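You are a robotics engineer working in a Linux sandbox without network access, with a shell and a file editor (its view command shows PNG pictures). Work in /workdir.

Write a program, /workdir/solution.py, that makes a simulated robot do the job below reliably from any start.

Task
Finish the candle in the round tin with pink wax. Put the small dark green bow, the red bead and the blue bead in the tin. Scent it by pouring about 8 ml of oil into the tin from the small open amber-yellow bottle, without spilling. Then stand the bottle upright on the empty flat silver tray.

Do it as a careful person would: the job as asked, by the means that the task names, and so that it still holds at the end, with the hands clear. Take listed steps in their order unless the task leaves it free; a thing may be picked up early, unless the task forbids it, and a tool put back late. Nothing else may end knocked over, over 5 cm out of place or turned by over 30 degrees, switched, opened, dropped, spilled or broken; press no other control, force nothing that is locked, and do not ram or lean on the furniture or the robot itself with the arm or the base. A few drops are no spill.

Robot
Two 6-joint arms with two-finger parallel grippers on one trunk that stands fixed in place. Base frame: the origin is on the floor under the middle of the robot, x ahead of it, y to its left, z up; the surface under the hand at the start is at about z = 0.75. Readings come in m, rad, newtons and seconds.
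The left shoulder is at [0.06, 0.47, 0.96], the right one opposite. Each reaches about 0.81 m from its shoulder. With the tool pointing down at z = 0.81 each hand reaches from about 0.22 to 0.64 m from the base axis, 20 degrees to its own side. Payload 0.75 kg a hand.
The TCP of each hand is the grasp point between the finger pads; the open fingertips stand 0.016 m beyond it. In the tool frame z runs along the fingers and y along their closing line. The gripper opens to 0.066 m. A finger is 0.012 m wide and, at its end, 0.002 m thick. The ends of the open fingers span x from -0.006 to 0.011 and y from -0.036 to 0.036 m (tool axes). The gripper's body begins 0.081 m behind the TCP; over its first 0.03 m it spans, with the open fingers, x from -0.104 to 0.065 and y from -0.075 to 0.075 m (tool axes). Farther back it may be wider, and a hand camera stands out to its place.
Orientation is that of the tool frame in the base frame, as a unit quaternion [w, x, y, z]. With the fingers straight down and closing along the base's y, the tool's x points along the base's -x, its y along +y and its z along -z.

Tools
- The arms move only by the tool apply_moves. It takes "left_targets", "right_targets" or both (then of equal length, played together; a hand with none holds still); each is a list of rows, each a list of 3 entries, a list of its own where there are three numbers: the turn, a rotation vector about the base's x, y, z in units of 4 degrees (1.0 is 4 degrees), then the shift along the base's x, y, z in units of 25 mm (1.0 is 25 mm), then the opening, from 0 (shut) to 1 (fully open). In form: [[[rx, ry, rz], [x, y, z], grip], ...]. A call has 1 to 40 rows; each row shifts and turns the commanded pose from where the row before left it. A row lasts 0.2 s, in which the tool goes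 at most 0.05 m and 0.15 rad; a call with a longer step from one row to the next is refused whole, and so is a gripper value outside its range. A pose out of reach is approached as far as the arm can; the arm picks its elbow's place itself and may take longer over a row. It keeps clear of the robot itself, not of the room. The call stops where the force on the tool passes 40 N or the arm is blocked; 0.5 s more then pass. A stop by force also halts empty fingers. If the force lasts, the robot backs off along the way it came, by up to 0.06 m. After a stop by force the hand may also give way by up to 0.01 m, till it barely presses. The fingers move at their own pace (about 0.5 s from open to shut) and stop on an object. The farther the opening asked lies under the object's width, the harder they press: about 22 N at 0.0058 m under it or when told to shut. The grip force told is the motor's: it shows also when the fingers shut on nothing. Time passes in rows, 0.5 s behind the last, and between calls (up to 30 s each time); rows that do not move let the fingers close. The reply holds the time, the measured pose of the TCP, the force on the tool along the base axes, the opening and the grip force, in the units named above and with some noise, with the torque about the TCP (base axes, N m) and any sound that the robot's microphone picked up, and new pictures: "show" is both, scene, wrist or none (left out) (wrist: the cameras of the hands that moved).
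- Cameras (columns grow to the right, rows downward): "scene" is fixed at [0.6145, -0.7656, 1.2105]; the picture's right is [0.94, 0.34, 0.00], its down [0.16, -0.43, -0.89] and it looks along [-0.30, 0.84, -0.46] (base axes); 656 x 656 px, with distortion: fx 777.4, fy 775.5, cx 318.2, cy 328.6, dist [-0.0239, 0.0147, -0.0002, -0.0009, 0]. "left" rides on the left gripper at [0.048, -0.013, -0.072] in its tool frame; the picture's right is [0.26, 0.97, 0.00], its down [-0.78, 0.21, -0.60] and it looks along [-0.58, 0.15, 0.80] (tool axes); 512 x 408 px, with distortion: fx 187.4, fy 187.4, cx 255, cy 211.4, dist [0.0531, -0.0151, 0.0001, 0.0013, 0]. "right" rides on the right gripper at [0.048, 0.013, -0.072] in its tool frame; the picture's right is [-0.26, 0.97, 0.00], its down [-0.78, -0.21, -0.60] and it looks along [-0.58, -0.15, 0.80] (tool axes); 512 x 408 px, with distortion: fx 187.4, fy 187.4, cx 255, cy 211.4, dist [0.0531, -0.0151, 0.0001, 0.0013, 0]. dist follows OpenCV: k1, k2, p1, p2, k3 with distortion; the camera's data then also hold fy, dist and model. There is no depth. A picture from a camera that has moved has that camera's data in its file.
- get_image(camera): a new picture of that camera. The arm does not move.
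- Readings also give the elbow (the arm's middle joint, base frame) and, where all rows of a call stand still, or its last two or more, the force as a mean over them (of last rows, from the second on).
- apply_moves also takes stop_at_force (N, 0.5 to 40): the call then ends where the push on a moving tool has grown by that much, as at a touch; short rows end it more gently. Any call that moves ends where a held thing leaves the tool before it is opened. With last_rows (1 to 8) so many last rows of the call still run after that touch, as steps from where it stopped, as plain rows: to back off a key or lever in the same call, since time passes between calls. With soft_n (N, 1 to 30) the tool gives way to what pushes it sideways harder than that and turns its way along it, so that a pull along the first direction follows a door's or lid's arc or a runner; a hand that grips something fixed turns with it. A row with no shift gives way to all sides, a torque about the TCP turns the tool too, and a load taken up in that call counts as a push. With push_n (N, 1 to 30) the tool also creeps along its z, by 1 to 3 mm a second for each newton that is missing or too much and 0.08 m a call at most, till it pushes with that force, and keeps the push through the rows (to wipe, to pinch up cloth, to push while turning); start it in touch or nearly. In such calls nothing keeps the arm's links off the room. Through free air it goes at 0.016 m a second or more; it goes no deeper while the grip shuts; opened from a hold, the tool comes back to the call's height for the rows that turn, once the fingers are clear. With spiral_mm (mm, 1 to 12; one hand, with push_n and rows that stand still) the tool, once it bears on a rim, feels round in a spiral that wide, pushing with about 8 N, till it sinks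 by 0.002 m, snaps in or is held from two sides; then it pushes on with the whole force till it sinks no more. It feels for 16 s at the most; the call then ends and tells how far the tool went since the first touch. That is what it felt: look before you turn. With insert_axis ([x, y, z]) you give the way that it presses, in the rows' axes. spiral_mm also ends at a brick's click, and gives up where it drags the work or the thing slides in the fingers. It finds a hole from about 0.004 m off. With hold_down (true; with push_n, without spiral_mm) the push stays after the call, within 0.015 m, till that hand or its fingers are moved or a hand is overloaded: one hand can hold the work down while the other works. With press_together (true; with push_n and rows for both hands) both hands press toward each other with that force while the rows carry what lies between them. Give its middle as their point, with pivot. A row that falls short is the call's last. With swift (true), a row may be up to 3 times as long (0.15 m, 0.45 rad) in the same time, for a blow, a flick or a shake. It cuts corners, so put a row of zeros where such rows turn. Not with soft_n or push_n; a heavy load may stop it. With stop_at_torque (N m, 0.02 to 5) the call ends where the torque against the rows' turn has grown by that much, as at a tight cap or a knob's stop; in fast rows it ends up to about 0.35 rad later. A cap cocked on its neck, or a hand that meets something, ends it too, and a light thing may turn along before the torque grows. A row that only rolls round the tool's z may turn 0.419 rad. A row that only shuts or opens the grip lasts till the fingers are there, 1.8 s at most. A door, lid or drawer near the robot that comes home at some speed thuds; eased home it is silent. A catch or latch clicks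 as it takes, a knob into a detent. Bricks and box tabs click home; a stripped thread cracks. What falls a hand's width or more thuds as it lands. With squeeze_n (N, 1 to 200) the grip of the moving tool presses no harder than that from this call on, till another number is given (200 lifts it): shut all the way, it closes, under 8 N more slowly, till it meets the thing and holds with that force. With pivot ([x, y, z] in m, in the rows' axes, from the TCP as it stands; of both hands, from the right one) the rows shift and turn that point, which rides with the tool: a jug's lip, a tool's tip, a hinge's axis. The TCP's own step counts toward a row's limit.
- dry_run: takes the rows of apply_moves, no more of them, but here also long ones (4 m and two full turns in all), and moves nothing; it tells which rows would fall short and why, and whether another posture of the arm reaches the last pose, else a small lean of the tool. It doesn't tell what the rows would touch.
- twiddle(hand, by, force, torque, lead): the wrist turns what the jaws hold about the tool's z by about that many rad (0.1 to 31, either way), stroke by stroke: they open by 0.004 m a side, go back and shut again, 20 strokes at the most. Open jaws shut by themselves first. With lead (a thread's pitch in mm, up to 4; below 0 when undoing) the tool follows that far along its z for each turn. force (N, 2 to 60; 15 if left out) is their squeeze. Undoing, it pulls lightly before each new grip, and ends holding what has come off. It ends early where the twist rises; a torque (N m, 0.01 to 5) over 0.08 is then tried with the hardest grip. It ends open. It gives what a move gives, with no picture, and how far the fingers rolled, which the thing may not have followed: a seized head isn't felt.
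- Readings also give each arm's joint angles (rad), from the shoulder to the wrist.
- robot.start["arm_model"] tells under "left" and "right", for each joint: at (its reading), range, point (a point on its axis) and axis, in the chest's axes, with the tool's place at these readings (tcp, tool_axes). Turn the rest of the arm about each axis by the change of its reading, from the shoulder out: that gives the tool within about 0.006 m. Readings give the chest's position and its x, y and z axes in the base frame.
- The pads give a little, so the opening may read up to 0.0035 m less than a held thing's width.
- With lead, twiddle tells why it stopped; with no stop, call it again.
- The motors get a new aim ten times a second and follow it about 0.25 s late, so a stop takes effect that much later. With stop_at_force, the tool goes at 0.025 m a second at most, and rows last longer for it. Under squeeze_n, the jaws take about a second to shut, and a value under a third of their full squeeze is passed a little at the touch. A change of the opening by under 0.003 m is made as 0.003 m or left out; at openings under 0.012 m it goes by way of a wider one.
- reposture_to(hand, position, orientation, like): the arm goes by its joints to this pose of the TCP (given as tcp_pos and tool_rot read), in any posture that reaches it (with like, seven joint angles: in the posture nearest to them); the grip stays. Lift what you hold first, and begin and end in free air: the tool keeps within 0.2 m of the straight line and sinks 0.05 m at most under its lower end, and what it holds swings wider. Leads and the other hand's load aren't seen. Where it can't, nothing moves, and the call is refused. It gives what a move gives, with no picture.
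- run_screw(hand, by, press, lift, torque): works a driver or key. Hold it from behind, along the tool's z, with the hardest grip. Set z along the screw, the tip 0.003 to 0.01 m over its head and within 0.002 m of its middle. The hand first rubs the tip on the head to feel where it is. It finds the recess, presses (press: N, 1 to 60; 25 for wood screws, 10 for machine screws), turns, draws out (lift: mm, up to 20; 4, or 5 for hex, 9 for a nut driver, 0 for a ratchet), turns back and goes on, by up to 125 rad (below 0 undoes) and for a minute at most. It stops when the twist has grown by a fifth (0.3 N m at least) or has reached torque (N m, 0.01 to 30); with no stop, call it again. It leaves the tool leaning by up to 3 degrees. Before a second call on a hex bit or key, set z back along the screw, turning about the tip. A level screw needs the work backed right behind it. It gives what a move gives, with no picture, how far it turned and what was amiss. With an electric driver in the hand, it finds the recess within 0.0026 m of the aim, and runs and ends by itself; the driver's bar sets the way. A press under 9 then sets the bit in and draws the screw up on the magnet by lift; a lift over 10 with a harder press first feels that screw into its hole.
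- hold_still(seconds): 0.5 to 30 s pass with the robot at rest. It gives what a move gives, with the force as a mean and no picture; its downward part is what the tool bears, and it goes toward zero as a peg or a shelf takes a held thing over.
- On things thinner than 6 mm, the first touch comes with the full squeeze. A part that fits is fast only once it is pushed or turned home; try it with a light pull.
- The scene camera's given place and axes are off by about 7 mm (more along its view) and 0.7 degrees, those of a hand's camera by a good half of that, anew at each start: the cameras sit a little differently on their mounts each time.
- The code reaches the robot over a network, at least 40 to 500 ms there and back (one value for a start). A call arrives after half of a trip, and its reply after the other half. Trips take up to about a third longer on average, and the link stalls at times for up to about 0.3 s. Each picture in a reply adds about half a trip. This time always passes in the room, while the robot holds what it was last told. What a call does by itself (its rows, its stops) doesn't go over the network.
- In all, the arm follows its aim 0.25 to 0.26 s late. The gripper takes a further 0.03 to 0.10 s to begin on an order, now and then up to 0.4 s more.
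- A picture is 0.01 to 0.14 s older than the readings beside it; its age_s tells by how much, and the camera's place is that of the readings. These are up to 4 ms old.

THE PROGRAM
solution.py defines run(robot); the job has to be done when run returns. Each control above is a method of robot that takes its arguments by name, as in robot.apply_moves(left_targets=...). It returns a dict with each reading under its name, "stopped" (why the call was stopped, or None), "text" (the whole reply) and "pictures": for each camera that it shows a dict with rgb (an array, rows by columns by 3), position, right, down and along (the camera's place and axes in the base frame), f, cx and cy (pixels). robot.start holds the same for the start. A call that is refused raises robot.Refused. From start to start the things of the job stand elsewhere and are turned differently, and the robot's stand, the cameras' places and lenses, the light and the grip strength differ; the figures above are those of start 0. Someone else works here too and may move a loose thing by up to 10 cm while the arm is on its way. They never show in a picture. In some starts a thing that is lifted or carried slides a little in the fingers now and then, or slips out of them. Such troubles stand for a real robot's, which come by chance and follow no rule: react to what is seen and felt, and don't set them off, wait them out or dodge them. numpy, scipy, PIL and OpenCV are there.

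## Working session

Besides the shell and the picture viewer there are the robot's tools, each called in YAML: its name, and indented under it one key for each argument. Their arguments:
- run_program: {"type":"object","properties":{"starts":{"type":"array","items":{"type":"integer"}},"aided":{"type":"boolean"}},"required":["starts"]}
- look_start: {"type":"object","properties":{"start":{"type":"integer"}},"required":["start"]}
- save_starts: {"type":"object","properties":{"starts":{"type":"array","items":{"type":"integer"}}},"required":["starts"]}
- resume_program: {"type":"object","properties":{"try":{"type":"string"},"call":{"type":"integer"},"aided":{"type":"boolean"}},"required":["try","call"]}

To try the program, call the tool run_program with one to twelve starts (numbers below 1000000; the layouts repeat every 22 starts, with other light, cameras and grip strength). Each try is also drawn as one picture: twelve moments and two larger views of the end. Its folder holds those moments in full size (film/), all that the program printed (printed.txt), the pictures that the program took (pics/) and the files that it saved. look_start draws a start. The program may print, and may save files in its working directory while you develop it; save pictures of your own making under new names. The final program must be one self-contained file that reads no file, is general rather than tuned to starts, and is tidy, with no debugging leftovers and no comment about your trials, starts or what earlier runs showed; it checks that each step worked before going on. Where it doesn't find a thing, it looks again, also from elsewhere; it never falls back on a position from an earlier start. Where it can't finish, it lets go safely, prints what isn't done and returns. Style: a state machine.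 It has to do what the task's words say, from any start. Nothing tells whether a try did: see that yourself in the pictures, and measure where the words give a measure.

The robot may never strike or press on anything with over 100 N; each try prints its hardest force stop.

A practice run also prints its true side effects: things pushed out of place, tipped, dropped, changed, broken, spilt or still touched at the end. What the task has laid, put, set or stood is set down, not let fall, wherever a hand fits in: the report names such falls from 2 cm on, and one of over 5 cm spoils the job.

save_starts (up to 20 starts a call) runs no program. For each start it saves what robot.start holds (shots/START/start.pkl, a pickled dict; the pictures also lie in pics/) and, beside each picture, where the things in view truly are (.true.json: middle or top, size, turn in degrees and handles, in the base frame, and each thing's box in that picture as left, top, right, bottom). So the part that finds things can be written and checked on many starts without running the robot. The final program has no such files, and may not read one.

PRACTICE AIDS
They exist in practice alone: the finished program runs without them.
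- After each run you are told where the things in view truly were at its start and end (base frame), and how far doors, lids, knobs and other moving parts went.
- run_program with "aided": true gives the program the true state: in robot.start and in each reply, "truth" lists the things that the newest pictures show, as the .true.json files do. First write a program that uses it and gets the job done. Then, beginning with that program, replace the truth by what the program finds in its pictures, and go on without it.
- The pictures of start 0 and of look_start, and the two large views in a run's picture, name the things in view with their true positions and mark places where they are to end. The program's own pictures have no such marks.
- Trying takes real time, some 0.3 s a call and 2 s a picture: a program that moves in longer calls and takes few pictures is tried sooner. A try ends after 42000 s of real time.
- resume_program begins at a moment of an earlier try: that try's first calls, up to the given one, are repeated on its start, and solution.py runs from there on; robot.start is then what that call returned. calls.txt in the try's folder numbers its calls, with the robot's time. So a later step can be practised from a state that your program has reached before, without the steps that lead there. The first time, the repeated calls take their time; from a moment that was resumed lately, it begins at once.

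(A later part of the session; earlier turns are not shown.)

```bash
cd /workdir; cat src/a_head.py src/b_arm.py src/c_view.py
```

```text
"""Finish a candle: put a bow and two beads in the tin, pour oil in, stand the bottle on the tray.

Lengths are in metres, angles in radians, volumes in millilitres, places in the base frame.
"""
import math
from dataclasses import dataclass

import cv2
import numpy as np
from scipy.optimize import least_squares
from scipy.spatial.transform import Rotation

TABLE = 0.75
UP = np.array([0.0, 0.0, 1.0])


class Trouble(Exception):
    """A step has not worked."""


# ---------------------------------------------------------------------------------------------
# Geometry

def rot(axis, angle):
    """Rotation matrices about x, y or z (0, 1, 2) for an array of angles."""
    angle = np.asarray(angle, float)
    i, j = (axis + 1) % 3, (axis + 2) % 3
    out = np.zeros(angle.shape + (3, 3))
    out[..., axis, axis] = 1
    out[..., i, i] = out[..., j, j] = np.cos(angle)
    out[..., j, i], out[..., i, j] = np.sin(angle), -np.sin(angle)
    return out


def turn(vector):
    return Rotation.from_rotvec(vector).as_matrix()


def turn_of(matrix):
    return Rotation.from_matrix(matrix).as_rotvec()


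def length(vectors):
    return np.linalg.norm(vectors, axis=-1)


def unit(vectors):
    return vectors / (length(vectors)[..., None] + 1e-12)


def level(heading):
    """Level unit vectors with these headings."""
    return rot(2, heading)[..., 0]


def lattice(xs, ys, zs):
    """All points with these coordinates, which are given in millimetres."""
    return np.array([(x, y, z) for x in xs for y in ys for z in zs]) * 1e-3


def tool_axes(heading, lean):
    """The tool with its closing line level and its fingers leaning from straight down to `heading`."""
    return rot(2, heading) @ rot(1, math.pi - np.asarray(lean))


# ---------------------------------------------------------------------------------------------
# Arms

UPPER_ARM, FOREARM, HAND = np.array([0.0596, 0.0, 0.3]), 0.3, 0.1997
JOINT_LOW = np.array([-2.9, -1.5, 0.8, -2.9, 0.22, -2.9])      # clear of stops and singular postures
JOINT_HIGH = np.array([2.9, 1.18, 2.95, 2.9, 2.1, 2.9])
SLACK = np.array([2.5, 18, 9, 5, 5, 7]) * 1e-3                  # how far a joint trails its aim
FULL_OPENING = 0.066


class Arm:
    """One arm. A posture is six true joint angles; `errors` holds what the readings lack."""

    def __init__(self, robot, side):
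        self.robot, self.side = robot, side
        self.mirror = 1 if side == "right" else -1
        self.errors = np.zeros(15)      # joint offsets, shift of the shoulder, turn and shift of the camera
        self.mount = np.zeros(3)        # that last shift as the fingertips show it
        self.opening = FULL_OPENING
        self.read(robot.start)
        place, axes = self.pose
        if length(turn_of(axes @ tool_axes(0, 0).T)) < 0.03:
            axes = tool_axes(0, 0)      # it has been told to point straight down and only sags
        self.aim, self.play = self.solve(place, axes), np.zeros(6)

    def joints_in(self, reply):
        m = self.mirror
        return np.array(reply[self.side + "_joint angles"])[[0, 1, 3, 4, 5, 6]] * [m, 1, 1, m, 1, m]

    def read(self, reply):
        self.reading = self.joints_in(reply)
        self.width = reply[self.side + "_gripper_width"]

    @property
    def shoulder(self):
        return np.array([0.06, -0.47 * self.mirror, 0.96]) + self.errors[6:9]

    @property
    def posture(self):
        return self.reading + self.errors[:6]

    @property
    def pose(self):
        return self.forward(self.posture)

    def links(self, q):
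        """Elbow, wrist and tool axes of postures."""
        axes = rot(2, q[..., 0]) @ rot(1, q[..., 1])
        elbow = self.shoulder + axes @ UPPER_ARM
        axes = axes @ rot(1, q[..., 2])
        wrist = elbow + FOREARM * axes[..., 2]
        return elbow, wrist, axes @ rot(2, q[..., 3]) @ rot(1, q[..., 4]) @ rot(2, q[..., 5])

    def forward(self, q):
        _, wrist, axes = self.links(q)
        return wrist + HAND * axes[..., 2], axes

    def solve(self, place, axes):
        """Postures for tool poses, within the joints' ranges or not."""
        x, y, z = np.moveaxis(place - HAND * axes[..., 2] - self.shoulder, -1, 0)
        upper, kink = length(UPPER_ARM), math.atan2(UPPER_ARM[0], UPPER_ARM[2])
        cosine = (x * x + y * y + z * z - upper ** 2 - FOREARM ** 2) / (2 * upper * FOREARM)
        bend = np.arccos(np.clip(cosine, -1, 1))
        waist = np.arctan2(y, x)
        pitch = np.arctan2(np.hypot(x, y), z) - np.arctan2(FOREARM * np.sin(bend), upper + FOREARM * np.cos(bend))
        w = np.swapaxes(rot(2, waist) @ rot(1, pitch + bend), -1, -2) @ axes
        return np.stack([waist, pitch - kink, bend + kink, np.arctan2(w[..., 1, 2], w[..., 0, 2]),
                         np.arccos(np.clip(w[..., 2, 2], -1, 1)), np.arctan2(w[..., 2, 1], -w[..., 2, 0])], -1)

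    def inverse(self, place, axes):
        """Postures for tool poses; NaN where there is none."""
        q = self.solve(place, axes)
        return np.where(((q > JOINT_LOW) & (q < JOINT_HIGH)).all(-1, keepdims=True), q, np.nan)

    def way(self, start, goal):
        """Postures between two: with the tool on a straight line where it can be, else with the joints."""
        places, axes = self.forward(np.array([start, goal]))
        swing = turn_of(axes[1] @ axes[0].T)
        share = np.linspace(0, 1, 3 + int(max(length(places[1] - places[0]) / 0.01, np.abs(goal - start).max() / 0.06)))[1:-1, None]
        between = self.inverse(places[0] + share * (places[1] - places[0]), turn(share * swing) @ axes[0])
        path = np.vstack([start, between, goal])
        return path if np.abs(np.diff(path, axis=0)).max() < 0.25 else np.linspace(start, goal, len(path))

    def posture_at(self, place, axes):
        posture = self.inverse(place, axes)
        if np.isnan(posture).any():
            raise Trouble(f"the {self.side} arm does not reach there")
        return posture

    def slide(self, place, axes, speed=0.06):
        """Move straight to a pose near by."""
        self.follow(self.way(self.posture, self.posture_at(place, axes)), speed)

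    def follow(self, path, speed=0.15, spin=0.45, **options):
        """Move through postures, leading each joint by its slack."""
        steps = np.maximum(length(np.diff(self.forward(path)[0], axis=0)) / speed,
                           np.abs(np.diff(path, axis=0)).sum(1) / 2 / spin)
        steps = np.maximum(steps, np.abs(np.diff(path, axis=0)).max(1) / spin)
        clock = np.r_[0, np.cumsum(steps + 1e-9)]
        times = np.linspace(0, clock[-1], 2 + int(clock[-1] / 0.2))
        postures = np.stack([np.interp(times, clock, joint) for joint in path.T], -1)
        sag, lead, aims = self.aim - self.play - self.posture, self.play, []
        for before, after in zip(postures, postures[1:]):
            lead = np.clip(lead + SLACK * (after - before) / 0.001, -SLACK, SLACK)
            aims.append(after + sag + lead)
        self.send(aims, **options)

    def settle(self, place, axes, within=0.0015, tries=4):
        """Close in on a pose near by; returns the distance left."""
        for _ in range(tries):
            now, now_axes = self.pose
            goal = self.inverse(place, now_axes if length(turn_of(axes @ now_axes.T)) < 0.02 else axes)
            if length(place - now) < within or np.isnan(goal).any():
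                break
            gap = goal - self.posture
            worth = np.abs(gap) > np.array([1, 1, 1.5, 4, 3, 6]) * 1e-3
            self.send([self.aim + np.where(worth, 0.85 * gap + np.sign(gap) * SLACK - self.play, -self.play / 2)])
        return length(place - self.pose[0])

    def roll(self, angle, spin):
        """Turn the last joint alone."""
        self.send(self.aim + np.outer(np.linspace(0, angle, 2 + int(abs(angle) / spin / 0.2))[1:], np.eye(6)[5]))

    def wait(self, seconds):
        self.send([self.aim] * round(seconds / 0.2))

    def grip(self, opening, **options):
        self.opening = opening
        self.send([self.aim] * 4, **options)

    def send(self, aims, **options):
        """Give the motors these aims, a row each."""
        aims = np.vstack([self.aim, aims])
        places, axes = self.forward(aims)
        turns = turn_of(axes[1:] @ np.swapaxes(axes[:-1], 1, 2))
        rows = []
        for swing, shift in zip(turns, np.diff(places, axis=0)):
            parts = 1 + int(max(length(swing) / 0.145, length(shift) / 0.048))
            rows += [[(np.degrees(swing) / 4 / parts).tolist(), (shift / 0.025 / parts).tolist(),
                      self.opening / FULL_OPENING]] * parts
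        before = self.reading
        for first in range(0, len(rows), 40):
            reply = self.robot.apply_moves(**{self.side + "_targets": rows[first:first + 40]}, **options)
            self.read(reply)
            if reply["stopped"]:
                self.aim, self.play = self.reading.copy(), np.zeros(6)
                raise Trouble(f"the {self.side} arm stopped: {reply['stopped']}")
        moved = self.reading - before
        self.play = np.clip(self.play + aims[-1] - self.aim - moved, -SLACK, SLACK)
        self.play = np.where(np.abs(moved) > 0.015, np.sign(aims[-1] - aims[max(-4, -len(aims))]) * SLACK, self.play)
        self.aim = aims[-1]


# ---------------------------------------------------------------------------------------------
# Pictures

WOOD = np.array([0.72, 0.60, 0.37])     # the bench top in balanced colour

# One finger in the tool frame, y counted from its pad: the outline that the hand's camera sees,
# and the corners of a wedge that holds it.
FINGER_OUTLINE = np.array([[13.8, 17, -14.7], [9, 0, 15.3], [-1, 0, 15.3], [-12.8, 3.4, -14.7]]) * 1e-3
FINGER_WEDGE = np.array([[9, 0, 15.5], [-1, 0, 15.5], [14, 17, -15], [-14, 2, -15], [18, 0, -40], [18, 28, -40],
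                         [-25, 2, -40], [-30, 2, -60]]) * 1e-3


def white_balance(rgb):
    """The gains that give the bench top its proper colour."""
    r, g, b = pixels = rgb.reshape(-1, 3)[::7].T + 1.0
    wooden = (r > 1.05 * g) & (r < 1.6 * g) & (g > 1.25 * b) & (r > 60)
    return WOOD / np.median(pixels[:, wooden], axis=1) if wooden.mean() > 0.02 else np.full(3, 1 / 255)


def sample(image, pixels):
    """Picture values at pixel positions of any shape."""
    flat = pixels.reshape(-1, 2).astype(np.float32)
    padded = np.vstack([flat, np.zeros((-len(flat) % 1024, 2), np.float32)]).reshape(-1, 1024, 2)
    values = cv2.remap(image, padded, None, cv2.INTER_LINEAR, borderMode=cv2.BORDER_REPLICATE)
    return values.reshape((-1,) + image.shape[2:])[:len(flat)].reshape(pixels.shape[:-1] + image.shape[2:])


def search(score, start, spread, rounds=8, count=600):
    """The values near `start` with the best score (cross-entropy method), and that score."""
    random = np.random.default_rng(0)
    middle, spread = np.array(start, float), np.array(spread, float)
    for step in range(rounds):
        trials = middle + spread * random.standard_normal((count, len(middle)))
        scores = score(trials, 1 - step / (rounds - 1))
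        best = trials[np.argsort(-scores)[:count // 25]]
        middle, spread = best.mean(0), 0.8 * best.std(0) + 0.25 * spread
    return middle, scores.max()


class View:
    """A picture in balanced colour, with the camera's pose as corrected by `errors`."""

    def __init__(self, picture, gains, errors, arm=None):
        self.colour = cv2.GaussianBlur(picture["rgb"] * gains.astype(np.float32), (0, 0), 0.7)
        self.yellow = ratio(self.colour[..., 1], self.colour[..., 2])
        self.focal = np.array([picture["f"], picture.get("fy", picture["f"])])
        self.reach = 0.0026 * self.focal[0]     # where a pixel gets too wide for a bead
        self.centre = np.array([picture["cx"], picture["cy"]])
        self.lens = np.array(picture.get("dist", np.zeros(5)), float)
        self.told_place = np.array(picture["position"], float)
        self.told_axes = turn(turn_of(np.array([picture["right"], picture["down"], picture["along"]]).T))
        self.arm, self.errors = arm, errors
        if arm:
            self.reading, self.width = arm.reading, arm.width
            tcp, axes = arm.forward(arm.reading)
            self.told_place = (self.told_place - tcp + errors[6:9]) @ axes
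            self.told_axes = axes.T @ self.told_axes
        self.correct()
        self.mask_fingers()

    def correct(self):
        self.tool = self.arm.forward(self.reading + self.errors[:6]) if self.arm else (np.zeros(3), np.eye(3))
        self.place = self.from_tool(self.told_place + self.errors[-3:])
        self.axes = self.tool[1] @ self.told_axes @ turn(self.errors[-6:-3])

    def project(self, points):
        local = (points - self.place) @ self.axes
        flat = local[..., :2] / np.maximum(local[..., 2:], 1e-3)
        square = np.minimum((flat ** 2).sum(-1, keepdims=True), 3.5)
        k1, k2, p1, p2, _ = self.lens
        bent = flat * (1 + k1 * square + k2 * square ** 2 + 2 * (flat @ [[p2], [p1]])) + square * [p2, p1]
        return bent * self.focal + self.centre

    def rays(self, pixels):
        matrix = np.array([[self.focal[0], 0, self.centre[0]], [0, self.focal[1], self.centre[1]], [0, 0, 1]])
        flat = cv2.undistortPoints(np.array(pixels, float).reshape(-1, 1, 2), matrix, self.lens)[:, 0]
        return unit(np.c_[flat, np.ones(len(flat))] @ self.axes.T).reshape(np.shape(pixels)[:-1] + (3,))

    def at_height(self, pixels, z):
        """Where the pixels' rays come down to the height z."""
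        rays = self.rays(pixels)
        return self.place + rays * ((z - self.place[2]) / np.minimum(rays[..., 2], -1e-3))[..., None]

    def from_tool(self, points):
        return self.tool[0] + points @ self.tool[1].T

    def shows(self, points):
        """Which points are in the picture, near enough to tell, and not behind the fingers."""
        return (sample(self.free, self.project(points)) > 0) & (length(points - self.place) < self.reach)

    def across(self, image, line, gap):
        """How much greater `image` is on the right of each piece of a line than on its left; 0 if hidden."""
        pixels = self.project(line)
        middles, steps = (pixels[..., 1:, :] + pixels[..., :-1, :]) / 2, np.diff(pixels, axis=-2)
        right = gap * unit(steps[..., ::-1] * [-1, 1])
        return ((sample(image, middles + right) - sample(image, middles - right)).T * sample(self.free, middles).T).T

    def mask_fingers(self):
        mask = np.ones(self.colour.shape[:2], np.uint8)
        for side in (1, -1) if self.arm else ():
            wedge = (FINGER_WEDGE + [0, self.width / 2, 0]) * [1, side, 1]
            corners = np.clip(self.project(self.from_tool(wedge)), -2000, 2000)
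            corners = np.vstack([corners, self.centre + [[900 * side, 200], [900 * side, 1000]]])
            cv2.fillConvexPoly(mask, cv2.convexHull(corners.astype(np.int32)), 0)
        self.free = cv2.erode(mask, np.ones((5, 5), np.uint8), borderValue=0)


def mount_shift(views):
    """How far a hand's camera sits off its nominal place, from the outline of the open fingers."""
    view = views[0]
    view.free[:] = 1
    light = np.log(0.1 + np.percentile([v.colour[..., 0] for v in views], 75, axis=0)).astype(np.float32)
    edge = np.vstack([np.linspace(a, b, n, endpoint=False) for a, b, n in zip(FINGER_OUTLINE, FINGER_OUTLINE[1:], (10, 4, 10))])
    edge = edge + [0, view.width / 2, 0]
    edges = view.from_tool(np.array([edge, edge[::-1] * [1, -1, 1]]))

    def score(shifts, coarse):
        moved = edges - (shifts @ view.tool[1].T)[:, None, None]
        return np.tanh(view.across(light, moved, 1 + 2 * coarse) / 0.8).mean((1, 2))

    return view.errors[-3:] + search(score, np.zeros(3), np.full(3, 0.005), 10, 1500)[0]
```

```bash
cd /workdir; cat src/j_job.py
```

```text
# ---------------------------------------------------------------------------------------------
# The job

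DOSE, DOSE_SLACK = 8.0, 0.5
MOST_TROUBLES, MOST_DRAUGHTS, MOST_LOOKS = 10, 12, 5

# Poses for looking over the bench from above all that stands on it: x, y, and heading and lean in degrees.
LOOKOUTS = {
    "right": ((0.45, -0.3, -30, 0), (0.45, -0.15, -30, 0), (0.35, -0.05, -30, 30), (0.3, -0.05, 30, 0),
              (0.45, -0.15, 30, 0), (0.3, -0.2, 30, 30), (0.4, -0.3, 60, 30), (0.4, -0.2, 110, 20)),
    "left": ((0.48, 0.25, 30, 0), (0.45, 0.15, 30, 0), (0.45, 0.15, -30, 0), (0.5, 0.1, -30, 30), (0.3, 0.1, 0, 0),
             (0.3, -0.1, -60, 30), (0.3, 0.05, -90, 45), (0.35, 0.05, -120, 0)),
}
LOOKOUT_LEVEL = TABLE + 0.205


class Job:
    """The state machine. Each state is a method that returns the next; any Trouble leads to `recover`."""

    def __init__(self, robot):
        self.robot, self.room = robot, Room()
        self.arms = [Arm(robot, "right"), Arm(robot, "left")]
        self.gains = {camera: white_balance(picture["rgb"]) for camera, picture in robot.start["pictures"].items()}
        self.scene_errors, self.calibrated = np.zeros(6), False
        self.bare = None                    # places on the bench with nothing around them
        self.arm = self.arms[0]             # the one at work
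        self.target = None                  # the thing that it works on
        self.axes = None                    # the tool's axes for taking that
        self.holding, self.hold = False, PLAIN_HOLD
        self.full = self.left = None        # the oil in the bottle at first and now
        self.expected = None                # what the last draught should have left
        self.tilt, self.tilt_error = None, 0.0      # of the last draught; how much more tilt the oil needs than reckoned
        self.on_tray = False
        self.troubles = self.draughts = 0

    def run(self):
        state = self.survey
        while state:
            try:
                note("==", state.__name__, self.target, self.arm.side)
                state = state()
            except (Trouble, self.robot.Refused) as trouble:
                print(f"{state.__name__}: {trouble}")
                note("TROUBLE", trouble)
                self.troubles += 1
                state = None if state == self.give_up else self.recover if self.troubles < MOST_TROUBLES else self.give_up
        for name in TRINKETS:
            if name not in self.room.in_tin:
                print(f"not done: the {name} is not in the tin")
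        print(f"{'not done: ' * self.needs_oil}{self.poured:.1f} ml of {DOSE:.0f} ml of oil are poured")
        if not self.on_tray:
            print("not done: the bottle does not stand on the tray")

    @property
    def poured(self):
        return 0.0 if self.full is None else self.full - self.left

    @property
    def needs_oil(self):
        return bool(self.poured < DOSE - DOSE_SLACK)

    # ----- Looking

    def look(self, arm=None):
        camera = arm.side if arm else "scene"
        picture = self.robot.get_image(camera=camera)["pictures"][camera]
        return View(picture, self.gains[camera], arm.errors if arm else self.scene_errors, arm)

    def locate(self, name, views, tolerance=0.0):
        """Look for a thing near its last place, or anywhere if it has none; note a change over `tolerance`."""
        known = self.room.places.get(name)
        near, within = (BENCH_MIDDLE, BENCH_REACH) if known is None else (known, 0.125)
        place, heading = None, 0.0
        if name == TRAY:
            place, heading, match = find_tray(views)
            found = match > 0.5
        elif name in ROUND:
            place, match = find_round(name, views, near, within)
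            found = match > 0.42
        else:
            seen = find_small(name, views, near, within)
            found = seen is not None
            if found:
                place, heading = seen.place, seen.heading
        note("  see" if found else "  NOT SEEN", name, views[0].arm.side if views[0].arm else "scene", place is not None and place[:2] * 1e3, "moved", known is not None and place is not None and (place - near)[:2] * 1e3, round(float(match if name in (TRAY, *ROUND) else seen.strength if seen else 0), 2))
        if found and (known is None or length((place - known)[:2]) > tolerance):
            self.room.places[name], self.room.headings[name] = np.r_[place[:2], TABLE], heading
        return found

    def shift_of(self, name, tolerance=0.0):
        """Find a thing again with the hand's camera, else with the scene camera; returns how far it has moved."""
        before = self.room.places[name]
        if not (self.locate(name, [self.look(self.arm)], tolerance) or self.locate(name, [self.look()], 0.008)):
            raise Trouble(f"the {name} is not seen")
        return length(self.room.places[name] - before)

    def watch(self):
        """Notice from the scene camera whether anything has been moved."""
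        view = self.look()
        for name in (BOTTLE, TIN, TRAY, *TRINKETS):
            if name in self.room.places:
                self.locate(name, [view], 0.02 if name == TRAY else 0.012)

    def look_into_tin(self, view, names):
        for name in names:
            place = find_in_wax(name, view, self.room.places[TIN])
            if place is not None:
                self.room.in_tin[name] = place - self.room.places[TIN]

    def check_hold(self):
        least, most = (0.024, 0.038) if self.target == BOTTLE else (0.003, 0.023)
        self.holding = least < self.arm.width < most
        if not self.holding:
            raise Trouble(f"the {self.target} is not in the hand")

    def refit_hold(self):
        """See how the bottle sits in the fingers now; returns the picture."""
        self.check_hold()
        view = self.look(self.arm)
        for spread in ((0.003, 0.001, 0.003, 0.04, 0.015), (0.008, 0.002, 0.008, 0.15, 0.02)):
            hold, match = fit_hold(view, self.hold, np.array(spread))
            note("  hold", tool_axes(0, BOTTLE_LEAN) @ (hold.foot + BOTTLE_GRIP * hold.axis) * 1e3, np.degrees(tool_axes(0, BOTTLE_LEAN) @ hold.axis)[:2], round(match, 2), self.arm.width)
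            if match > 0.33:
                self.hold = hold
                return view
        raise Trouble("the bottle is not seen in the hand")

    def gauge_oil(self):
        """Let the oil come to rest and see how much is left."""
        self.arm.wait(2.4)
        views = [self.refit_hold(), self.look(self.arm)]
        left, match = oil_volume(views, self.hold, *((15, 15) if self.full is None else (self.expected, 2.5)))
        note("  OIL", round(left, 2), round(match, 2), "expected", self.expected, [round(oil_volume([v], self.hold, left, 2)[0], 2) for v in views])
        if match < 0.3:
            raise Trouble("the level of the oil is not seen")
        if self.full is None:
            self.full = self.left = left
        if self.tilt is not None:
            error = self.tilt - tilt_keeping(left)
            self.tilt_error = error if left < self.left - 0.4 else max(error, self.tilt_error + 0.02)
        self.left, self.expected, self.tilt = left, left, None

    # ----- Moving

    def travel(self, place, axes):
        """Go to a pose by a way that is clear of everything."""
        arm, with_bottle = self.arm, self.holding and self.target == BOTTLE
        shell = self.hold.shell() if with_bottle else hand_shell(max(arm.opening, arm.width))
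        path = self.room.route(arm, arm.posture_at(place, axes), shell, 0.02 if self.holding else 0.2,
                               self.hold.axis if with_bottle else None)
        arm.follow(path, 0.1 if self.holding else 0.15)
        note("  travel", len(path), (arm.pose[0] - place) * 1e3, arm.posture, "top", arm.forward(path)[0][:, 2].max().round(3))

    def reach(self, place, axes, within=0.0015):
        """Move straight to a pose near by and close in on it."""
        if length(place - self.arm.pose[0]) > 0.008:
            self.arm.slide(place, axes)
        left = self.arm.settle(place, axes, within)
        note("  reach", (self.arm.pose[0] - place) * 1e3)
        if left > 0.008:
            raise Trouble(f"the {self.arm.side} hand does not get to its place")

    def withdraw(self):
        place, axes = self.arm.pose
        self.arm.slide(place + withdrawal(self.target, axes), axes)

    def park(self):
        place = np.array([0.3, -0.45 * self.arm.mirror, 1.0])
        if length(self.arm.pose[0] - place) > 0.03:
            self.travel(place, tool_axes(0, 0))

    def use(self, arm):
        if arm is not self.arm:
            self.park()
            self.arm = arm

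    def close_hand(self):
        self.arm.grip(0, squeeze_n=15)
        note("  closed", self.arm.width)
        self.check_hold()
        del self.room.places[self.target]
        place, axes = self.arm.pose
        self.arm.slide(place + CARRY, axes)
        self.check_hold()

    def open_hand(self, opening=None):
        self.holding = False
        self.arm.grip(opening or (FULL_OPENING if self.target == BOTTLE else TRINKET_OPENING))

    def set_down(self, plan):
        """Lower the load from over its place till it stands, let go and draw back."""
        self.reach(plan.place + 0.008 * UP, plan.axes, 0.003)
        self.arm.slide(plan.place - 0.003 * UP, plan.axes, 0.03)
        note("  down", (self.arm.pose[0] - plan.place) * 1e3)
        self.check_hold()
        place, axes = self.arm.pose
        self.room.places[self.target] = np.r_[(place + axes @ (self.hold.foot if self.target == BOTTLE else NIP))[:2], TABLE]
        self.open_hand()
        self.withdraw()

    def put_aside(self, taker):
        """Set the load down on bare bench, where the arm `taker` can take it again."""
        spots = self.bare[np.argsort(np.maximum(*(length(self.bare - arm.shoulder) for arm in (self.arm, taker))))[:40]]
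        taking = np.array([plan_take(self.room, taker, self.target, spot).score for spot in spots])
        plan = plan_set(self.room, self.arm, self.target, self.hold, spots, taking)
        if not plan:
            raise Trouble(f"there is no place to put the {self.target} down")
        self.travel(plan.place + CARRY, plan.axes)
        self.set_down(plan)

    # ----- States

    def survey(self):
        """Look over the whole bench with all cameras."""
        views = []
        self.use(self.arms[0])
        for arm in self.arms[::-1]:
            self.use(arm)
            arm.opening = FULL_OPENING
            for x, y, heading, lean in LOOKOUTS[arm.side]:
                self.travel(np.array([x, y, LOOKOUT_LEVEL]), tool_axes(math.radians(heading), math.radians(lean)))
                views.append(self.look(arm))
        self.park()
        views.append(self.look())
        if not self.calibrated:
            calibrate(self.arms, views)
            self.calibrated = True
            note("  errors", *[a.errors * 1e3 for a in self.arms], self.scene_errors * 1e3)
        room = self.room
        room.places = {}
        room.places[POT], room.headings[POT], match = find_pot(views)
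        note("  pot", room.places[POT], np.degrees(room.headings[POT]), match)
        if match < 0.5:
            del room.places[POT]
        missing = [name for name in (TIN, BOTTLE, TRAY) if not self.locate(name, views)]
        if missing:
            raise Trouble("not seen: " + ", ".join(missing))
        for name in (CAP, PALE_BEAD, *TRINKETS):
            if name in room.in_tin or self.locate(name, views) and length(room.places[name] - room.places[TIN]) > TIN_RADIUS:
                continue
            room.places.pop(name, None)
            if name in TRINKETS:
                above = [view for view in views[:-1] if view.shows(room.places[TIN])]
                self.look_into_tin(min(above or views, key=lambda view: length((view.place - room.places[TIN])[:2])), [name])
                if name not in room.in_tin:
                    raise Trouble(f"the {name} is not seen")
        grid = chart(TABLE)
        wood = cv2.blur(1.0 * (overhead(views, woodiness, grid) > 0.4), (19, 19))
        self.bare = grid[::8, ::8][wood[::8, ::8] > 0.93]
        return self.choose

    def choose(self):
        """Decide what to take next, and with which arm: best with one that can do all that follows."""
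        room = self.room
        waiting = [name for name in TRINKETS if name not in room.in_tin] + [BOTTLE] * (self.needs_oil or not self.on_tray)
        if not waiting:
            return self.park
        self.target = name = waiting[0]
        self.watch()

        def worth(arm):
            if name == BOTTLE:
                onward = [plan_pour(room, arm, PLAIN_HOLD, math.pi / 2)] * self.needs_oil + [plan_stand(room, arm, PLAIN_HOLD)]
            else:
                onward = [plan_drop(room, arm, name)]
            taking = plan_take(room, arm, name, room.places[name])
            note("  worth", arm.side, np.array([plan.score for plan in [taking, *onward]]))
            return taking.score + sum(max(plan.score, floor) for plan, floor in zip(onward, (-3, -0.5)))

        self.use(max(self.arms, key=worth))
        return self.approach

    def approach(self):
        """Bring the open hand near the target and see whether it is still there."""
        name = self.target
        for _ in range(MOST_LOOKS):
            plan = plan_take(self.room, self.arm, name, self.room.places[name])
            if not plan:
                raise Trouble(f"the {name} is out of reach")
            self.axes, self.arm.opening = plan.axes, FULL_OPENING if name == BOTTLE else TRINKET_OPENING
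            self.travel(plan.place + withdrawal(name, plan.axes), plan.axes)
            if self.shift_of(name) < 0.012:
                return self.grasp if name == BOTTLE else self.nip
        raise Trouble(f"the {name} does not stay in place")

    def nip(self):
        """Pick a trinket off the bench."""
        name, axes = self.target, self.axes
        for height in (0.022, 0.008):
            self.reach(nipping(self.room.places[name], axes) + height * UP, axes)
            if self.shift_of(name) > 0.008:
                raise Trouble(f"the {name} has moved")
        place = nipping(self.room.places[name], axes)
        self.reach(place + 0.008 * UP, axes)
        self.arm.slide(place - 0.004 * UP, axes, 0.03)
        note("  down", (self.arm.pose[0] - place) * 1e3)
        self.close_hand()
        return self.deliver

    def grasp(self):
        """Take the bottle by its sides and lift it."""
        axes, foot = self.axes, self.room.places[BOTTLE]
        for back in (0.035, 0.0):
            self.reach(foot - axes @ PLAIN_HOLD.foot - back * axes[:, 2], axes)
            view = self.look(self.arm)
            hold, match = fit_hold(view, Hold((foot - view.tool[0]) @ view.tool[1], view.tool[1][2]),
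                                   np.array([0.005, 0.004, 0.003, 0.02, 0.02]))
            note("  fit", (view.from_tool(hold.foot) - foot) * 1e3, round(match, 2))
            if match < 0.33:
                raise Trouble("the bottle is not between the fingers")
            foot = view.from_tool(hold.foot)
        self.reach(foot - axes @ PLAIN_HOLD.foot, axes)
        self.hold, self.on_tray = PLAIN_HOLD, False
        self.close_hand()
        self.refit_hold()
        return self.deliver

    def deliver(self):
        """See that the way is as it was, and go on with what the load is for."""
        self.watch()
        return self.drop if self.target != BOTTLE else self.pour if self.needs_oil else self.stand

    def drop(self):
        """Carry the trinket to the tin, put it in and see that it lies there."""
        room, name = self.room, self.target
        for _ in range(MOST_LOOKS):
            plan, tin = plan_drop(room, self.arm, name), room.places[TIN]
            if not plan:
                return self.hand_over
            self.travel(plan.place + 0.024 * UP, plan.axes)
            self.check_hold()
            if self.shift_of(TIN) < 0.008:
                break
        else:
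            raise Trouble("the tin does not stay in place")
        place = plan.place + room.places[TIN] - tin
        self.reach(place + 0.024 * UP, plan.axes, 0.002)
        self.reach(place, plan.axes, 0.002)
        self.check_hold()
        self.open_hand(self.arm.width + 0.008)
        self.arm.slide(place + 0.045 * UP, plan.axes)
        self.open_hand()
        self.look_into_tin(self.look(self.arm), [name, *room.in_tin])
        if name not in room.in_tin:
            raise Trouble(f"the {name} is not seen in the tin")
        return self.choose

    def pour(self):
        """Pour one draught and see what is left; the first aims at two thirds of the dose."""
        arm = self.arm
        if self.full is None or self.tilt is not None:
            self.gauge_oil()
        if not self.needs_oil or self.draughts >= MOST_DRAUGHTS:
            return self.stand
        keep = self.left - (DOSE - self.poured) * (0.95 if self.poured > 1 else 0.65)
        tilt = min(tilt_keeping(keep) + self.tilt_error, math.radians(104))
        for _ in range(MOST_LOOKS):
            plan = plan_pour(self.room, arm, self.hold, tilt)
            if not plan:
                return self.hand_over
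            if length(plan.place - arm.pose[0]) > 0.012 or length(turn_of(plan.axes @ arm.pose[1].T)) > 0.1:
                self.travel(plan.place, plan.axes)
                self.refit_hold()
            elif self.shift_of(TIN, 0.005) == 0:
                break
        else:
            raise Trouble("the tin does not stay in place")
        self.reach(plan.place, plan.axes, 0.003)
        self.draughts, self.tilt, self.expected = self.draughts + 1, tilt, keep
        rolled = self.hold.roll_for(min(tilt, tilt_keeping(self.left)) - 0.2)
        arm.roll(plan.way * rolled, 0.6)
        place, axes = arm.pose
        more = self.hold.roll_for(tilt) - self.hold.roll_for(self.hold.tilt(axes))
        miss = (place + self.hold.lip(axes @ rot(2, plan.way * more))[0] - self.room.places[TIN])[:2]
        note("  half", (place - plan.place) * 1e3, "miss", miss * 1e3)
        if length(miss) > 0.013:
            raise Trouble("the lip is not over the tin")
        arm.roll(plan.way * more, 0.2)
        arm.wait(2)
        self.tilt = self.hold.tilt(arm.pose[1])
        note("  POUR", np.degrees([tilt, self.tilt, self.tilt_error]), "from", round(self.left, 2), "keep", round(keep, 2), "lip", (arm.pose[0] + self.hold.lip(arm.pose[1])[0] - self.room.places[TIN]) * 1e3)
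        arm.roll(-plan.way * (rolled + more), 0.5)
        note("  back", (arm.pose[0] - plan.place) * 1e3)
        return self.pour

    def stand(self):
        """Stand the bottle on the tray."""
        for _ in range(MOST_LOOKS):
            plan, tray = plan_stand(self.room, self.arm, self.hold), self.room.places[TRAY]
            if not plan:
                return self.hand_over
            self.travel(plan.place + CARRY, plan.axes)
            foot = self.hold.foot
            self.locate(TRAY, [self.refit_hold(), self.look()], 0.015)
            if self.room.places[TRAY] is tray and length(self.hold.foot - foot) < 0.003:
                self.set_down(plan)
                return self.inspect
        raise Trouble("the tray does not stay in place")

    def hand_over(self):
        """Leave the load to the other arm."""
        self.put_aside(self.arms[self.arm is self.arms[0]])
        return self.choose

    def inspect(self):
        """See that the bottle stands on the tray."""
        room = self.room
        views = [self.look(self.arm)]
        self.park()
        views += [self.look(self.arm), self.look()]
        foot, match = find_round(BOTTLE, views, room.places[BOTTLE], 0.05, TRAY_FLOOR)
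        self.locate(TRAY, views[1:], 0.015)
        note("  final", foot * 1e3, match)
        if match < 0.35 or (np.abs((foot - room.places[TRAY]) @ rot(2, room.headings[TRAY]))[:2] > TRAY_HALF - BOTTLE_RADIUS).any():
            raise Trouble("the bottle is not seen standing on the tray")
        self.on_tray = True
        return self.choose if self.draughts < MOST_DRAUGHTS else None

    def make_safe(self):
        """Have the bottle upright and a load clear of the bench; open and draw back an empty hand."""
        arm = self.arm
        arm.wait(0.6)
        if self.holding and self.target == BOTTLE:
            up = arm.pose[1][2]
            arm.roll(math.atan2(*up[1::-1] * -1) , 0.5)
        self.holding = self.holding and arm.width > 0.003
        if not self.holding:
            self.open_hand()
        place, axes = arm.pose
        if place[2] < TABLE + (0.07 if self.holding and self.target == BOTTLE else 0.04 if self.holding else 0.1):
            if self.holding:
                arm.slide(place + 0.03 * UP, axes)
            else:
                self.withdraw()

    def recover(self):
        self.make_safe()
        return self.deliver if self.holding else self.survey

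    def give_up(self):
        """Let go safely and get out of the way."""
        self.make_safe()
        if self.holding:
            self.put_aside(self.arm)
        self.park()


def run(robot):
    Job(robot).run()
```

```bash
cd /workdir; cat src/d_blobs.py src/e_calib.py src/f_large.py
```

```text
# ---------------------------------------------------------------------------------------------
# Small things, found by their colour

BOW, RED_BEAD, BLUE_BEAD, TIN, CAP, PALE_BEAD = "green bow", "red bead", "blue bead", "tin", "cap", "pale bead"


@dataclass
class Kind:
    colour: object      # how well balanced r, g, b match it; 1 is the edge of the thing
    eye: float          # height of what that colour shows
    span: tuple         # least and greatest width of that
    radius: float
    height: float


def ratio(a, b):
    return np.log((a + 0.03) / (b + 0.03))


KINDS = {
    BOW: Kind(lambda r, g, b: np.minimum(np.minimum(ratio(0.6, r) / 0.45, (ratio(g, b) + 0.1) / 0.15), 2.25 + ratio(g, r) / 0.1),
              0.003, (0.007, 0.021), 0.011, 0.005),
    RED_BEAD: Kind(lambda r, g, b: np.minimum(ratio(r, g) / 0.5, ratio(r, b) / 0.4), 0.0065, (0.008, 0.018), 0.0065, 0.013),
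    BLUE_BEAD: Kind(lambda r, g, b: np.minimum(ratio(b, r) / 0.3, ratio(b, g) / 0.19), 0.0065, (0.006, 0.018), 0.0065, 0.013),
    TIN: Kind(lambda r, g, b: np.minimum(np.minimum(ratio(r, g) / 0.22, ratio(b, g) / 0.05), r / 0.5),
              0.018, (0.022, 0.06), 0.029, 0.026),
    CAP: Kind(lambda r, g, b: np.minimum(b / 0.6, 0.2 / (np.abs(ratio(r, b)) + 1e-3)), 0.015, (0.018, 0.043), 0.018, 0.015),
    PALE_BEAD: Kind(lambda r, g, b: np.minimum(0.3 / (np.abs(ratio(r, b)) + 1e-3), b / 0.4),
                    0.0065, (0.007, 0.017), 0.0065, 0.013),
}


@dataclass
class Sighting:
    view: View
    pixel: np.ndarray
    place: np.ndarray
    heading: float      # of its long side
    on_wood: float      # the share of its surroundings that is bare bench
    strength: float     # how well its colour matches


def woodiness(colour):
    r, g, b = np.moveaxis(colour, -1, 0)
    return (np.abs(ratio(r, g) - 0.19) < 0.13) & (np.abs(ratio(g, b) - 0.47) < 0.25) & (r > 0.3)


def sightings(view, name, floor=TABLE):
    """The patches in a picture that have the colour and the size of a thing lying at the height `floor`."""
    kind = KINDS[name]
    match = kind.colour(*np.moveaxis(view.colour, -1, 0))
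    mask = (match > 1).astype(np.uint8)
    found = []
    for contour in cv2.findContours(mask, cv2.RETR_LIST, cv2.CHAIN_APPROX_NONE)[0]:
        if len(contour) < 6 or cv2.contourArea(contour, True) > 0 or not view.free[contour[:, 0, 1], contour[:, 0, 0]].all():
            continue
        patch = cv2.fillPoly(np.zeros_like(mask), [contour if name == BOW else cv2.convexHull(contour)], 1)
        pixels = np.argwhere(patch)[:, ::-1]
        rays, points = view.rays(pixels), view.at_height(pixels, floor + kind.eye)
        distance = length(points - view.place)
        areas = (rays @ view.axes[:, 2]) ** 3 * distance ** 2 / view.focal.prod()
        if distance.max() > view.reach:
            continue
        if "bead" in name:
            place = view.at_height(view.project(view.place + (areas / distance ** 2) @ rays * 1e3), floor + kind.eye)
        else:
            areas = areas / -rays[:, 2]
            place = areas @ points / areas.sum()
        spread, directions = np.linalg.eigh(np.cov(points[:, :2].T))
        if not kind.span[0] < 2 * math.sqrt(areas.sum() / math.pi) < kind.span[1] or spread[1] > (1.2 * kind.radius) ** 2:
            continue
        ring = place + (kind.radius + 0.012) * level(np.arange(16) * math.pi / 8)
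        found.append(Sighting(view, view.project(place), place, math.atan2(*directions[::-1, 1]),
                              woodiness(sample(view.colour, view.project(ring))).mean(),
                              np.percentile(match[patch > 0], 75)))
    return found


def agreed(seen, within):
    """Groups of sightings, one a view, that agree on a place; the best supported comes first."""
    groups, seen = [], list(seen)
    while seen:
        places = np.array([s.place for s in seen])
        near = length(places[:, None] - places) < within
        middle = np.median(places[near[near.sum(1).argmax()]], axis=0)
        gaps = length(places - middle)
        order = [i for i in np.argsort(-gaps) if gaps[i] <= max(within, gaps.min())]
        groups.append(list({id(seen[i].view): seen[i] for i in order}.values()))
        seen = [s for i, s in enumerate(seen) if i not in order]
    return groups


def find_small(name, views, near, within, floor=TABLE):
    """The nearest camera's sighting of a small thing, or None."""
    def weight(group):
        return sum((s.strength - 1) * (0.3 + 0.7 * s.on_wood) + 0.3 * (length((s.place - near)[:2]) < 0.012) for s in group)

    seen = [s for view in views for s in sightings(view, name, floor) if s.strength > 1.15 and length((s.place - near)[:2]) < within]
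    group = max(agreed(seen, 0.008), key=weight, default=[])
    return min(group, key=lambda s: length(s.place - s.view.place)) if weight(group) > 0.38 else None


# ---------------------------------------------------------------------------------------------
# Calibration of arms and cameras against each other

BENCH_MIDDLE, BENCH_REACH = np.array([0.42, -0.03, TABLE]), 0.45


def adjust(views, tracks):
    """Fit the errors of arms and cameras so that all sightings in a track meet in one place."""
    owners = list({id(view.errors): view for view in views}.values())
    expected = np.concatenate([np.r_[np.zeros(12), v.arm.mount] if v.arm else np.zeros(6) for v in owners])
    spread = np.concatenate([np.repeat([0.02, 0.05, 0.005, 0.006, 0.0008] if v.arm else [0.007, 0.006], 3) for v in owners])
    places = np.array([np.median([s.place for s in track], axis=0) for track in tracks])
    marks = [(view, [(i, s.pixel) for i, track in enumerate(tracks) for s in track if s.view is view]) for view in views]

    def misfit(values):
        *errors, flat = np.split(values, np.cumsum([len(v.errors) for v in owners]))
        places[:, :2] = flat.reshape(-1, 2)
        for owner, error in zip(owners, errors):
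            owner.errors[:] = error
        gaps = []
        for view, mark in marks:
            view.correct()
            gaps += [(view.project(places[i]) - pixel) / (0.5 if view.arm else 1.0) for i, pixel in mark]
        gaps = np.array(gaps) / (1 + length(np.array(gaps))[:, None] ** 2 / 2) ** 0.3
        return np.r_[gaps.ravel(), (np.concatenate(errors) - expected) / spread]

    start = np.concatenate([v.errors for v in owners] + [places[:, :2].ravel()])
    misfit(least_squares(misfit, start, x_scale=0.01, max_nfev=25, ftol=1e-4).x)


def calibrate(arms, views):
    """Find the errors of arms and cameras from many views of the bench."""
    for arm in arms:
        arm.mount = arm.errors[12:] = mount_shift([view for view in views if view.arm is arm])
    for view in views:
        view.correct()
        view.mask_fingers()
    for names, within in (((RED_BEAD, BLUE_BEAD, TIN, CAP), 0.05), (KINDS, 0.008)):
        groups = [agreed([s for view in views for s in sightings(view, name)
                          if length(s.place - BENCH_MIDDLE) < BENCH_REACH and s.on_wood > 0.6], within) for name in names]
        tracks = [group[0] for group in groups if group and len(group[0]) > 2]
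        if len(tracks) < 2:
            raise Trouble("too little is seen to calibrate the cameras")
        adjust(views, tracks)


# ---------------------------------------------------------------------------------------------
# Larger things, found by their shape

BOTTLE, TRAY = "bottle", "tray"
BOTTLE_RADIUS, NECK_RADIUS, BOTTLE_HEIGHT = 0.0175, 0.0145, 0.067
BOTTLE_SIDE = np.array([(h, BOTTLE_RADIUS) for h in np.linspace(0.001, 0.048, 9)]
                       + [(h, NECK_RADIUS) for h in np.linspace(0.053, BOTTLE_HEIGHT, 4)])
TIN_RADIUS, TIN_HEIGHT, WAX_RADIUS, WAX_LEVEL = 0.028, 0.026, 0.0255, TABLE + 0.014
TRAY_HALF, TRAY_HEIGHT, TRAY_FLOOR = np.array([0.11, 0.065]), 0.012, TABLE + 0.004
POT_RADIUS, POT_RIM = 0.07, TABLE + 0.129
HANDLE_END, HANDLE_HALF_WIDTH, HANDLE_LEVEL = 0.185, 0.012, TABLE + 0.125
CELL = 0.004


def chart(z):
    """A level grid over the part of the bench that the arms can work in."""
    x, y = np.meshgrid(np.arange(0.15, 0.9, CELL), np.arange(-0.5, 0.55, CELL), indexing="ij")
    return np.stack([x, y, np.full_like(x, z)], -1)


def overhead(views, measure, points):
    """The mean of a measure of colour over the views that show each point from above; 0 where none does."""
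    total, count = 0, 0.5
    for view in views:
        shown = view.shows(points) & (unit(points - view.place)[..., 2] < -0.3)
        total, count = total + shown * measure(sample(view.colour, view.project(points))), count + shown
    return (total / count).astype(np.float32)


def greyness(colour):
    """1 on bare metal, -1 on the bench, 0 on anything else."""
    r, g, b = np.moveaxis(colour, -1, 0)
    return 1.0 * ((np.abs(ratio(r, b)) < 0.22) & (np.abs(ratio(r, g)) < 0.12) & (g > 0.27)) - woodiness(colour)


def find_tray(views):
    """The tray's middle and heading, and how well it matches (1 at best)."""
    grid = chart(TABLE + 0.006)
    grey = overhead(views, greyness, grid)
    offsets = grid[:71, :71] - grid[35, 35]
    best = (-1, None, None)
    for heading in np.radians(np.arange(0, 180, 3)):
        beyond = (np.abs(offsets @ rot(2, heading))[..., :2] - TRAY_HALF).max(-1)
        inside, around = beyond < -0.003, (beyond > 0.003) & (beyond < 0.016)
        match = cv2.filter2D(grey, -1, (inside / inside.sum() - around / around.sum()) / 2, borderType=cv2.BORDER_CONSTANT)
        if match.max() > best[0]:
            best = (match.max(), grid.reshape(-1, 3)[match.argmax()], heading)
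    return best[1], best[2], best[0]


def find_pot(views):
    """The middle of the melting pot's rim, the heading of its wire handle, and how well the rim matches."""
    grid = chart(POT_RIM)
    light = overhead(views, lambda colour: np.log(colour.min(-1) + 0.1) - np.log(0.4), grid)
    offsets = grid[:41, :41] - grid[20, 20]
    radii, angles = length(offsets), np.arctan2(offsets[..., 1], offsets[..., 0])
    match = 0
    for part in range(12):
        sector = np.floor(angles * 6 / math.pi) % 12 == part
        rim, well = sector & (np.abs(radii - POT_RADIUS) < 0.004), sector & (np.abs(radii - POT_RADIUS + 0.016) < 0.006)
        match = match + np.tanh(cv2.filter2D(light, -1, rim / rim.sum() - well / well.sum()) / 0.25) / 12
    middle = grid.reshape(-1, 3)[match.argmax()] * [1, 1, 0] + HANDLE_LEVEL * UP

    headings = np.radians(np.arange(90, 270, 1.0))[:, None]
    spine = middle + np.linspace(POT_RADIUS + 0.03, HANDLE_END - 0.012, 12)[:, None] * level(headings)
    aside = level(headings + math.pi / 2)
    votes = 0
    for view in views:
        gap = 0.002 * view.focal[0] / length(middle - view.place) + 0.5
        for offset in np.outer([-1, 1], HANDLE_HALF_WIDTH + np.array([-0.003, 0, 0.003])).ravel():
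            left, right = (view.across(view.yellow, spine + (offset + step) * aside, gap) for step in (0.003, -0.003))
            votes = votes + np.tanh(np.minimum(-left, right).clip(0) / 0.1).mean(-1) ** 2
    return middle, headings[votes.argmax(), 0], match.max()


def around_bottle(eye, foot, axis):
    """Directions square to bottles' axes, toward the eye and to its side, and the distance to the eye."""
    toward = eye - foot
    toward = toward - (toward * axis).sum(-1, keepdims=True) * axis
    return unit(toward)[:, None], np.cross(axis, unit(toward))[:, None], length(toward)[:, None, None]


def bottle_outline(eye, foot, axis):
    """The outlines of bottles as seen from `eye`."""
    toward, aside, distance = around_bottle(eye, foot, axis)
    heights, radii = BOTTLE_SIDE[:, :1], BOTTLE_SIDE[:, 1:]
    grazing = np.arccos(np.minimum(radii / distance, 1))
    above = ((eye - foot) * axis).sum(-1)[:, None, None] > BOTTLE_HEIGHT
    share = np.linspace(0, 1, 8)[1:-1, None]
    mouth = grazing[:, -1:] + share * (np.where(above, 2 * math.pi, 0) - 2 * grazing[:, -1:])
    angles = np.concatenate([grazing, mouth, -grazing[:, ::-1], (2 * share - 1) * grazing[:, :1], grazing[:, :1]], 1)
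    order = np.r_[np.arange(len(radii)), [-1] * 6, np.arange(len(radii))[::-1], [0] * 7]
    return foot[:, None] + heights[order] * axis[:, None] + radii[order] * (np.cos(angles) * toward + np.sin(angles) * aside)


def bottle_hint(view, feet):
    """How much yellower than their surroundings the places over these feet are."""
    body = feet[:, None] + np.outer([0.012, 0.03, 0.048], UP)
    aside = 0.026 * unit(np.cross(UP, view.place - feet))[:, None]
    middle, left, right = (sample(view.yellow, view.project(body + k * aside)) for k in (0, 1, -1))
    return (np.clip(middle - np.maximum(left, right), -0.1, 0.25) * view.shows(body)).mean(-1)


def tin_hint(view, feet):
    """How much of the wax would be pink, less how much around it is."""
    rings = feet[:, None, None] + np.multiply.outer([0.012, 0.045], level(np.arange(6) * math.pi / 3)) + 0.018 * UP
    pink = (KINDS[TIN].colour(*np.moveaxis(sample(view.colour, view.project(rings)), -1, 0)) > 1) & view.shows(rings)
    return pink.mean(-1) @ [1, -1]


# For each round thing: its outline as seen from a place, with the yellower side on the left, and a cheap hint.
ROUND = {
    BOTTLE: (lambda eye, feet: bottle_outline(eye, feet, UP + 0 * feet), bottle_hint),
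    TIN: (lambda eye, feet: feet[:, None] + TIN_RADIUS * level(np.linspace(2 * math.pi, 0, 33)) + TIN_HEIGHT * UP, tin_hint),
}


def outline_match(view, outlines, coarse):
    """How well outlines match a picture: up to 1 if it shows them whole."""
    gap = 1.0 + coarse * view.focal[0] / length(outlines[0, 0] - view.place)
    return np.tanh(-view.across(view.yellow, outlines, gap) / 0.2).mean(-1)


def find_round(name, views, near, within, floor=TABLE):
    """The middle of the foot of the bottle or the tin, and how well its outline matches there."""
    outline, hint = ROUND[name]
    feet = chart(floor).reshape(-1, 3)
    feet = feet[length((feet - near)[:, :2]) < within]
    hints = sum(hint(view, feet) for view in views)

    def score(trials, coarse):
        trials = np.c_[trials, np.full(len(trials), floor)]
        return sum(outline_match(view, outline(view.place, trials), 0.0007 + 0.004 * coarse) for view in views)

    found = []
    for _ in range(1 if within < 0.03 else 3):
        start = feet[hints.argmax()]
        hints[length(feet - start) < 0.025] = -np.inf
        found.append(search(score, start[:2], [0.007] * 2, 6, 150))
    flat, match = max(found, key=lambda pair: pair[1])
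    foot = np.r_[flat, floor]
    return foot, match / max(0.7, sum(view.shows(outline(view.place, foot[None])).mean() for view in views))


def find_in_wax(name, view, tin):
    """Where a trinket lies in the tin, from a picture taken above it; None if it isn't seen there."""
    points = lattice(range(-23, 24), range(-23, 24), [0])
    points = points[length(points) < WAX_RADIUS - 0.002] + [*tin[:2], WAX_LEVEL]
    points = points[view.shows(points)]
    if len(points) < 500:
        return None
    colour = sample(view.colour, view.project(points))
    if name == BOW:
        matches = colour.max(-1) < 0.45 * np.median(colour.max(-1))
    else:
        matches = KINDS[name].colour(*colour.T) > 1.4
    note("  wax", name, len(points), matches.sum())
    return np.median(points[matches], axis=0) if 20 < matches.sum() < 400 else None
```

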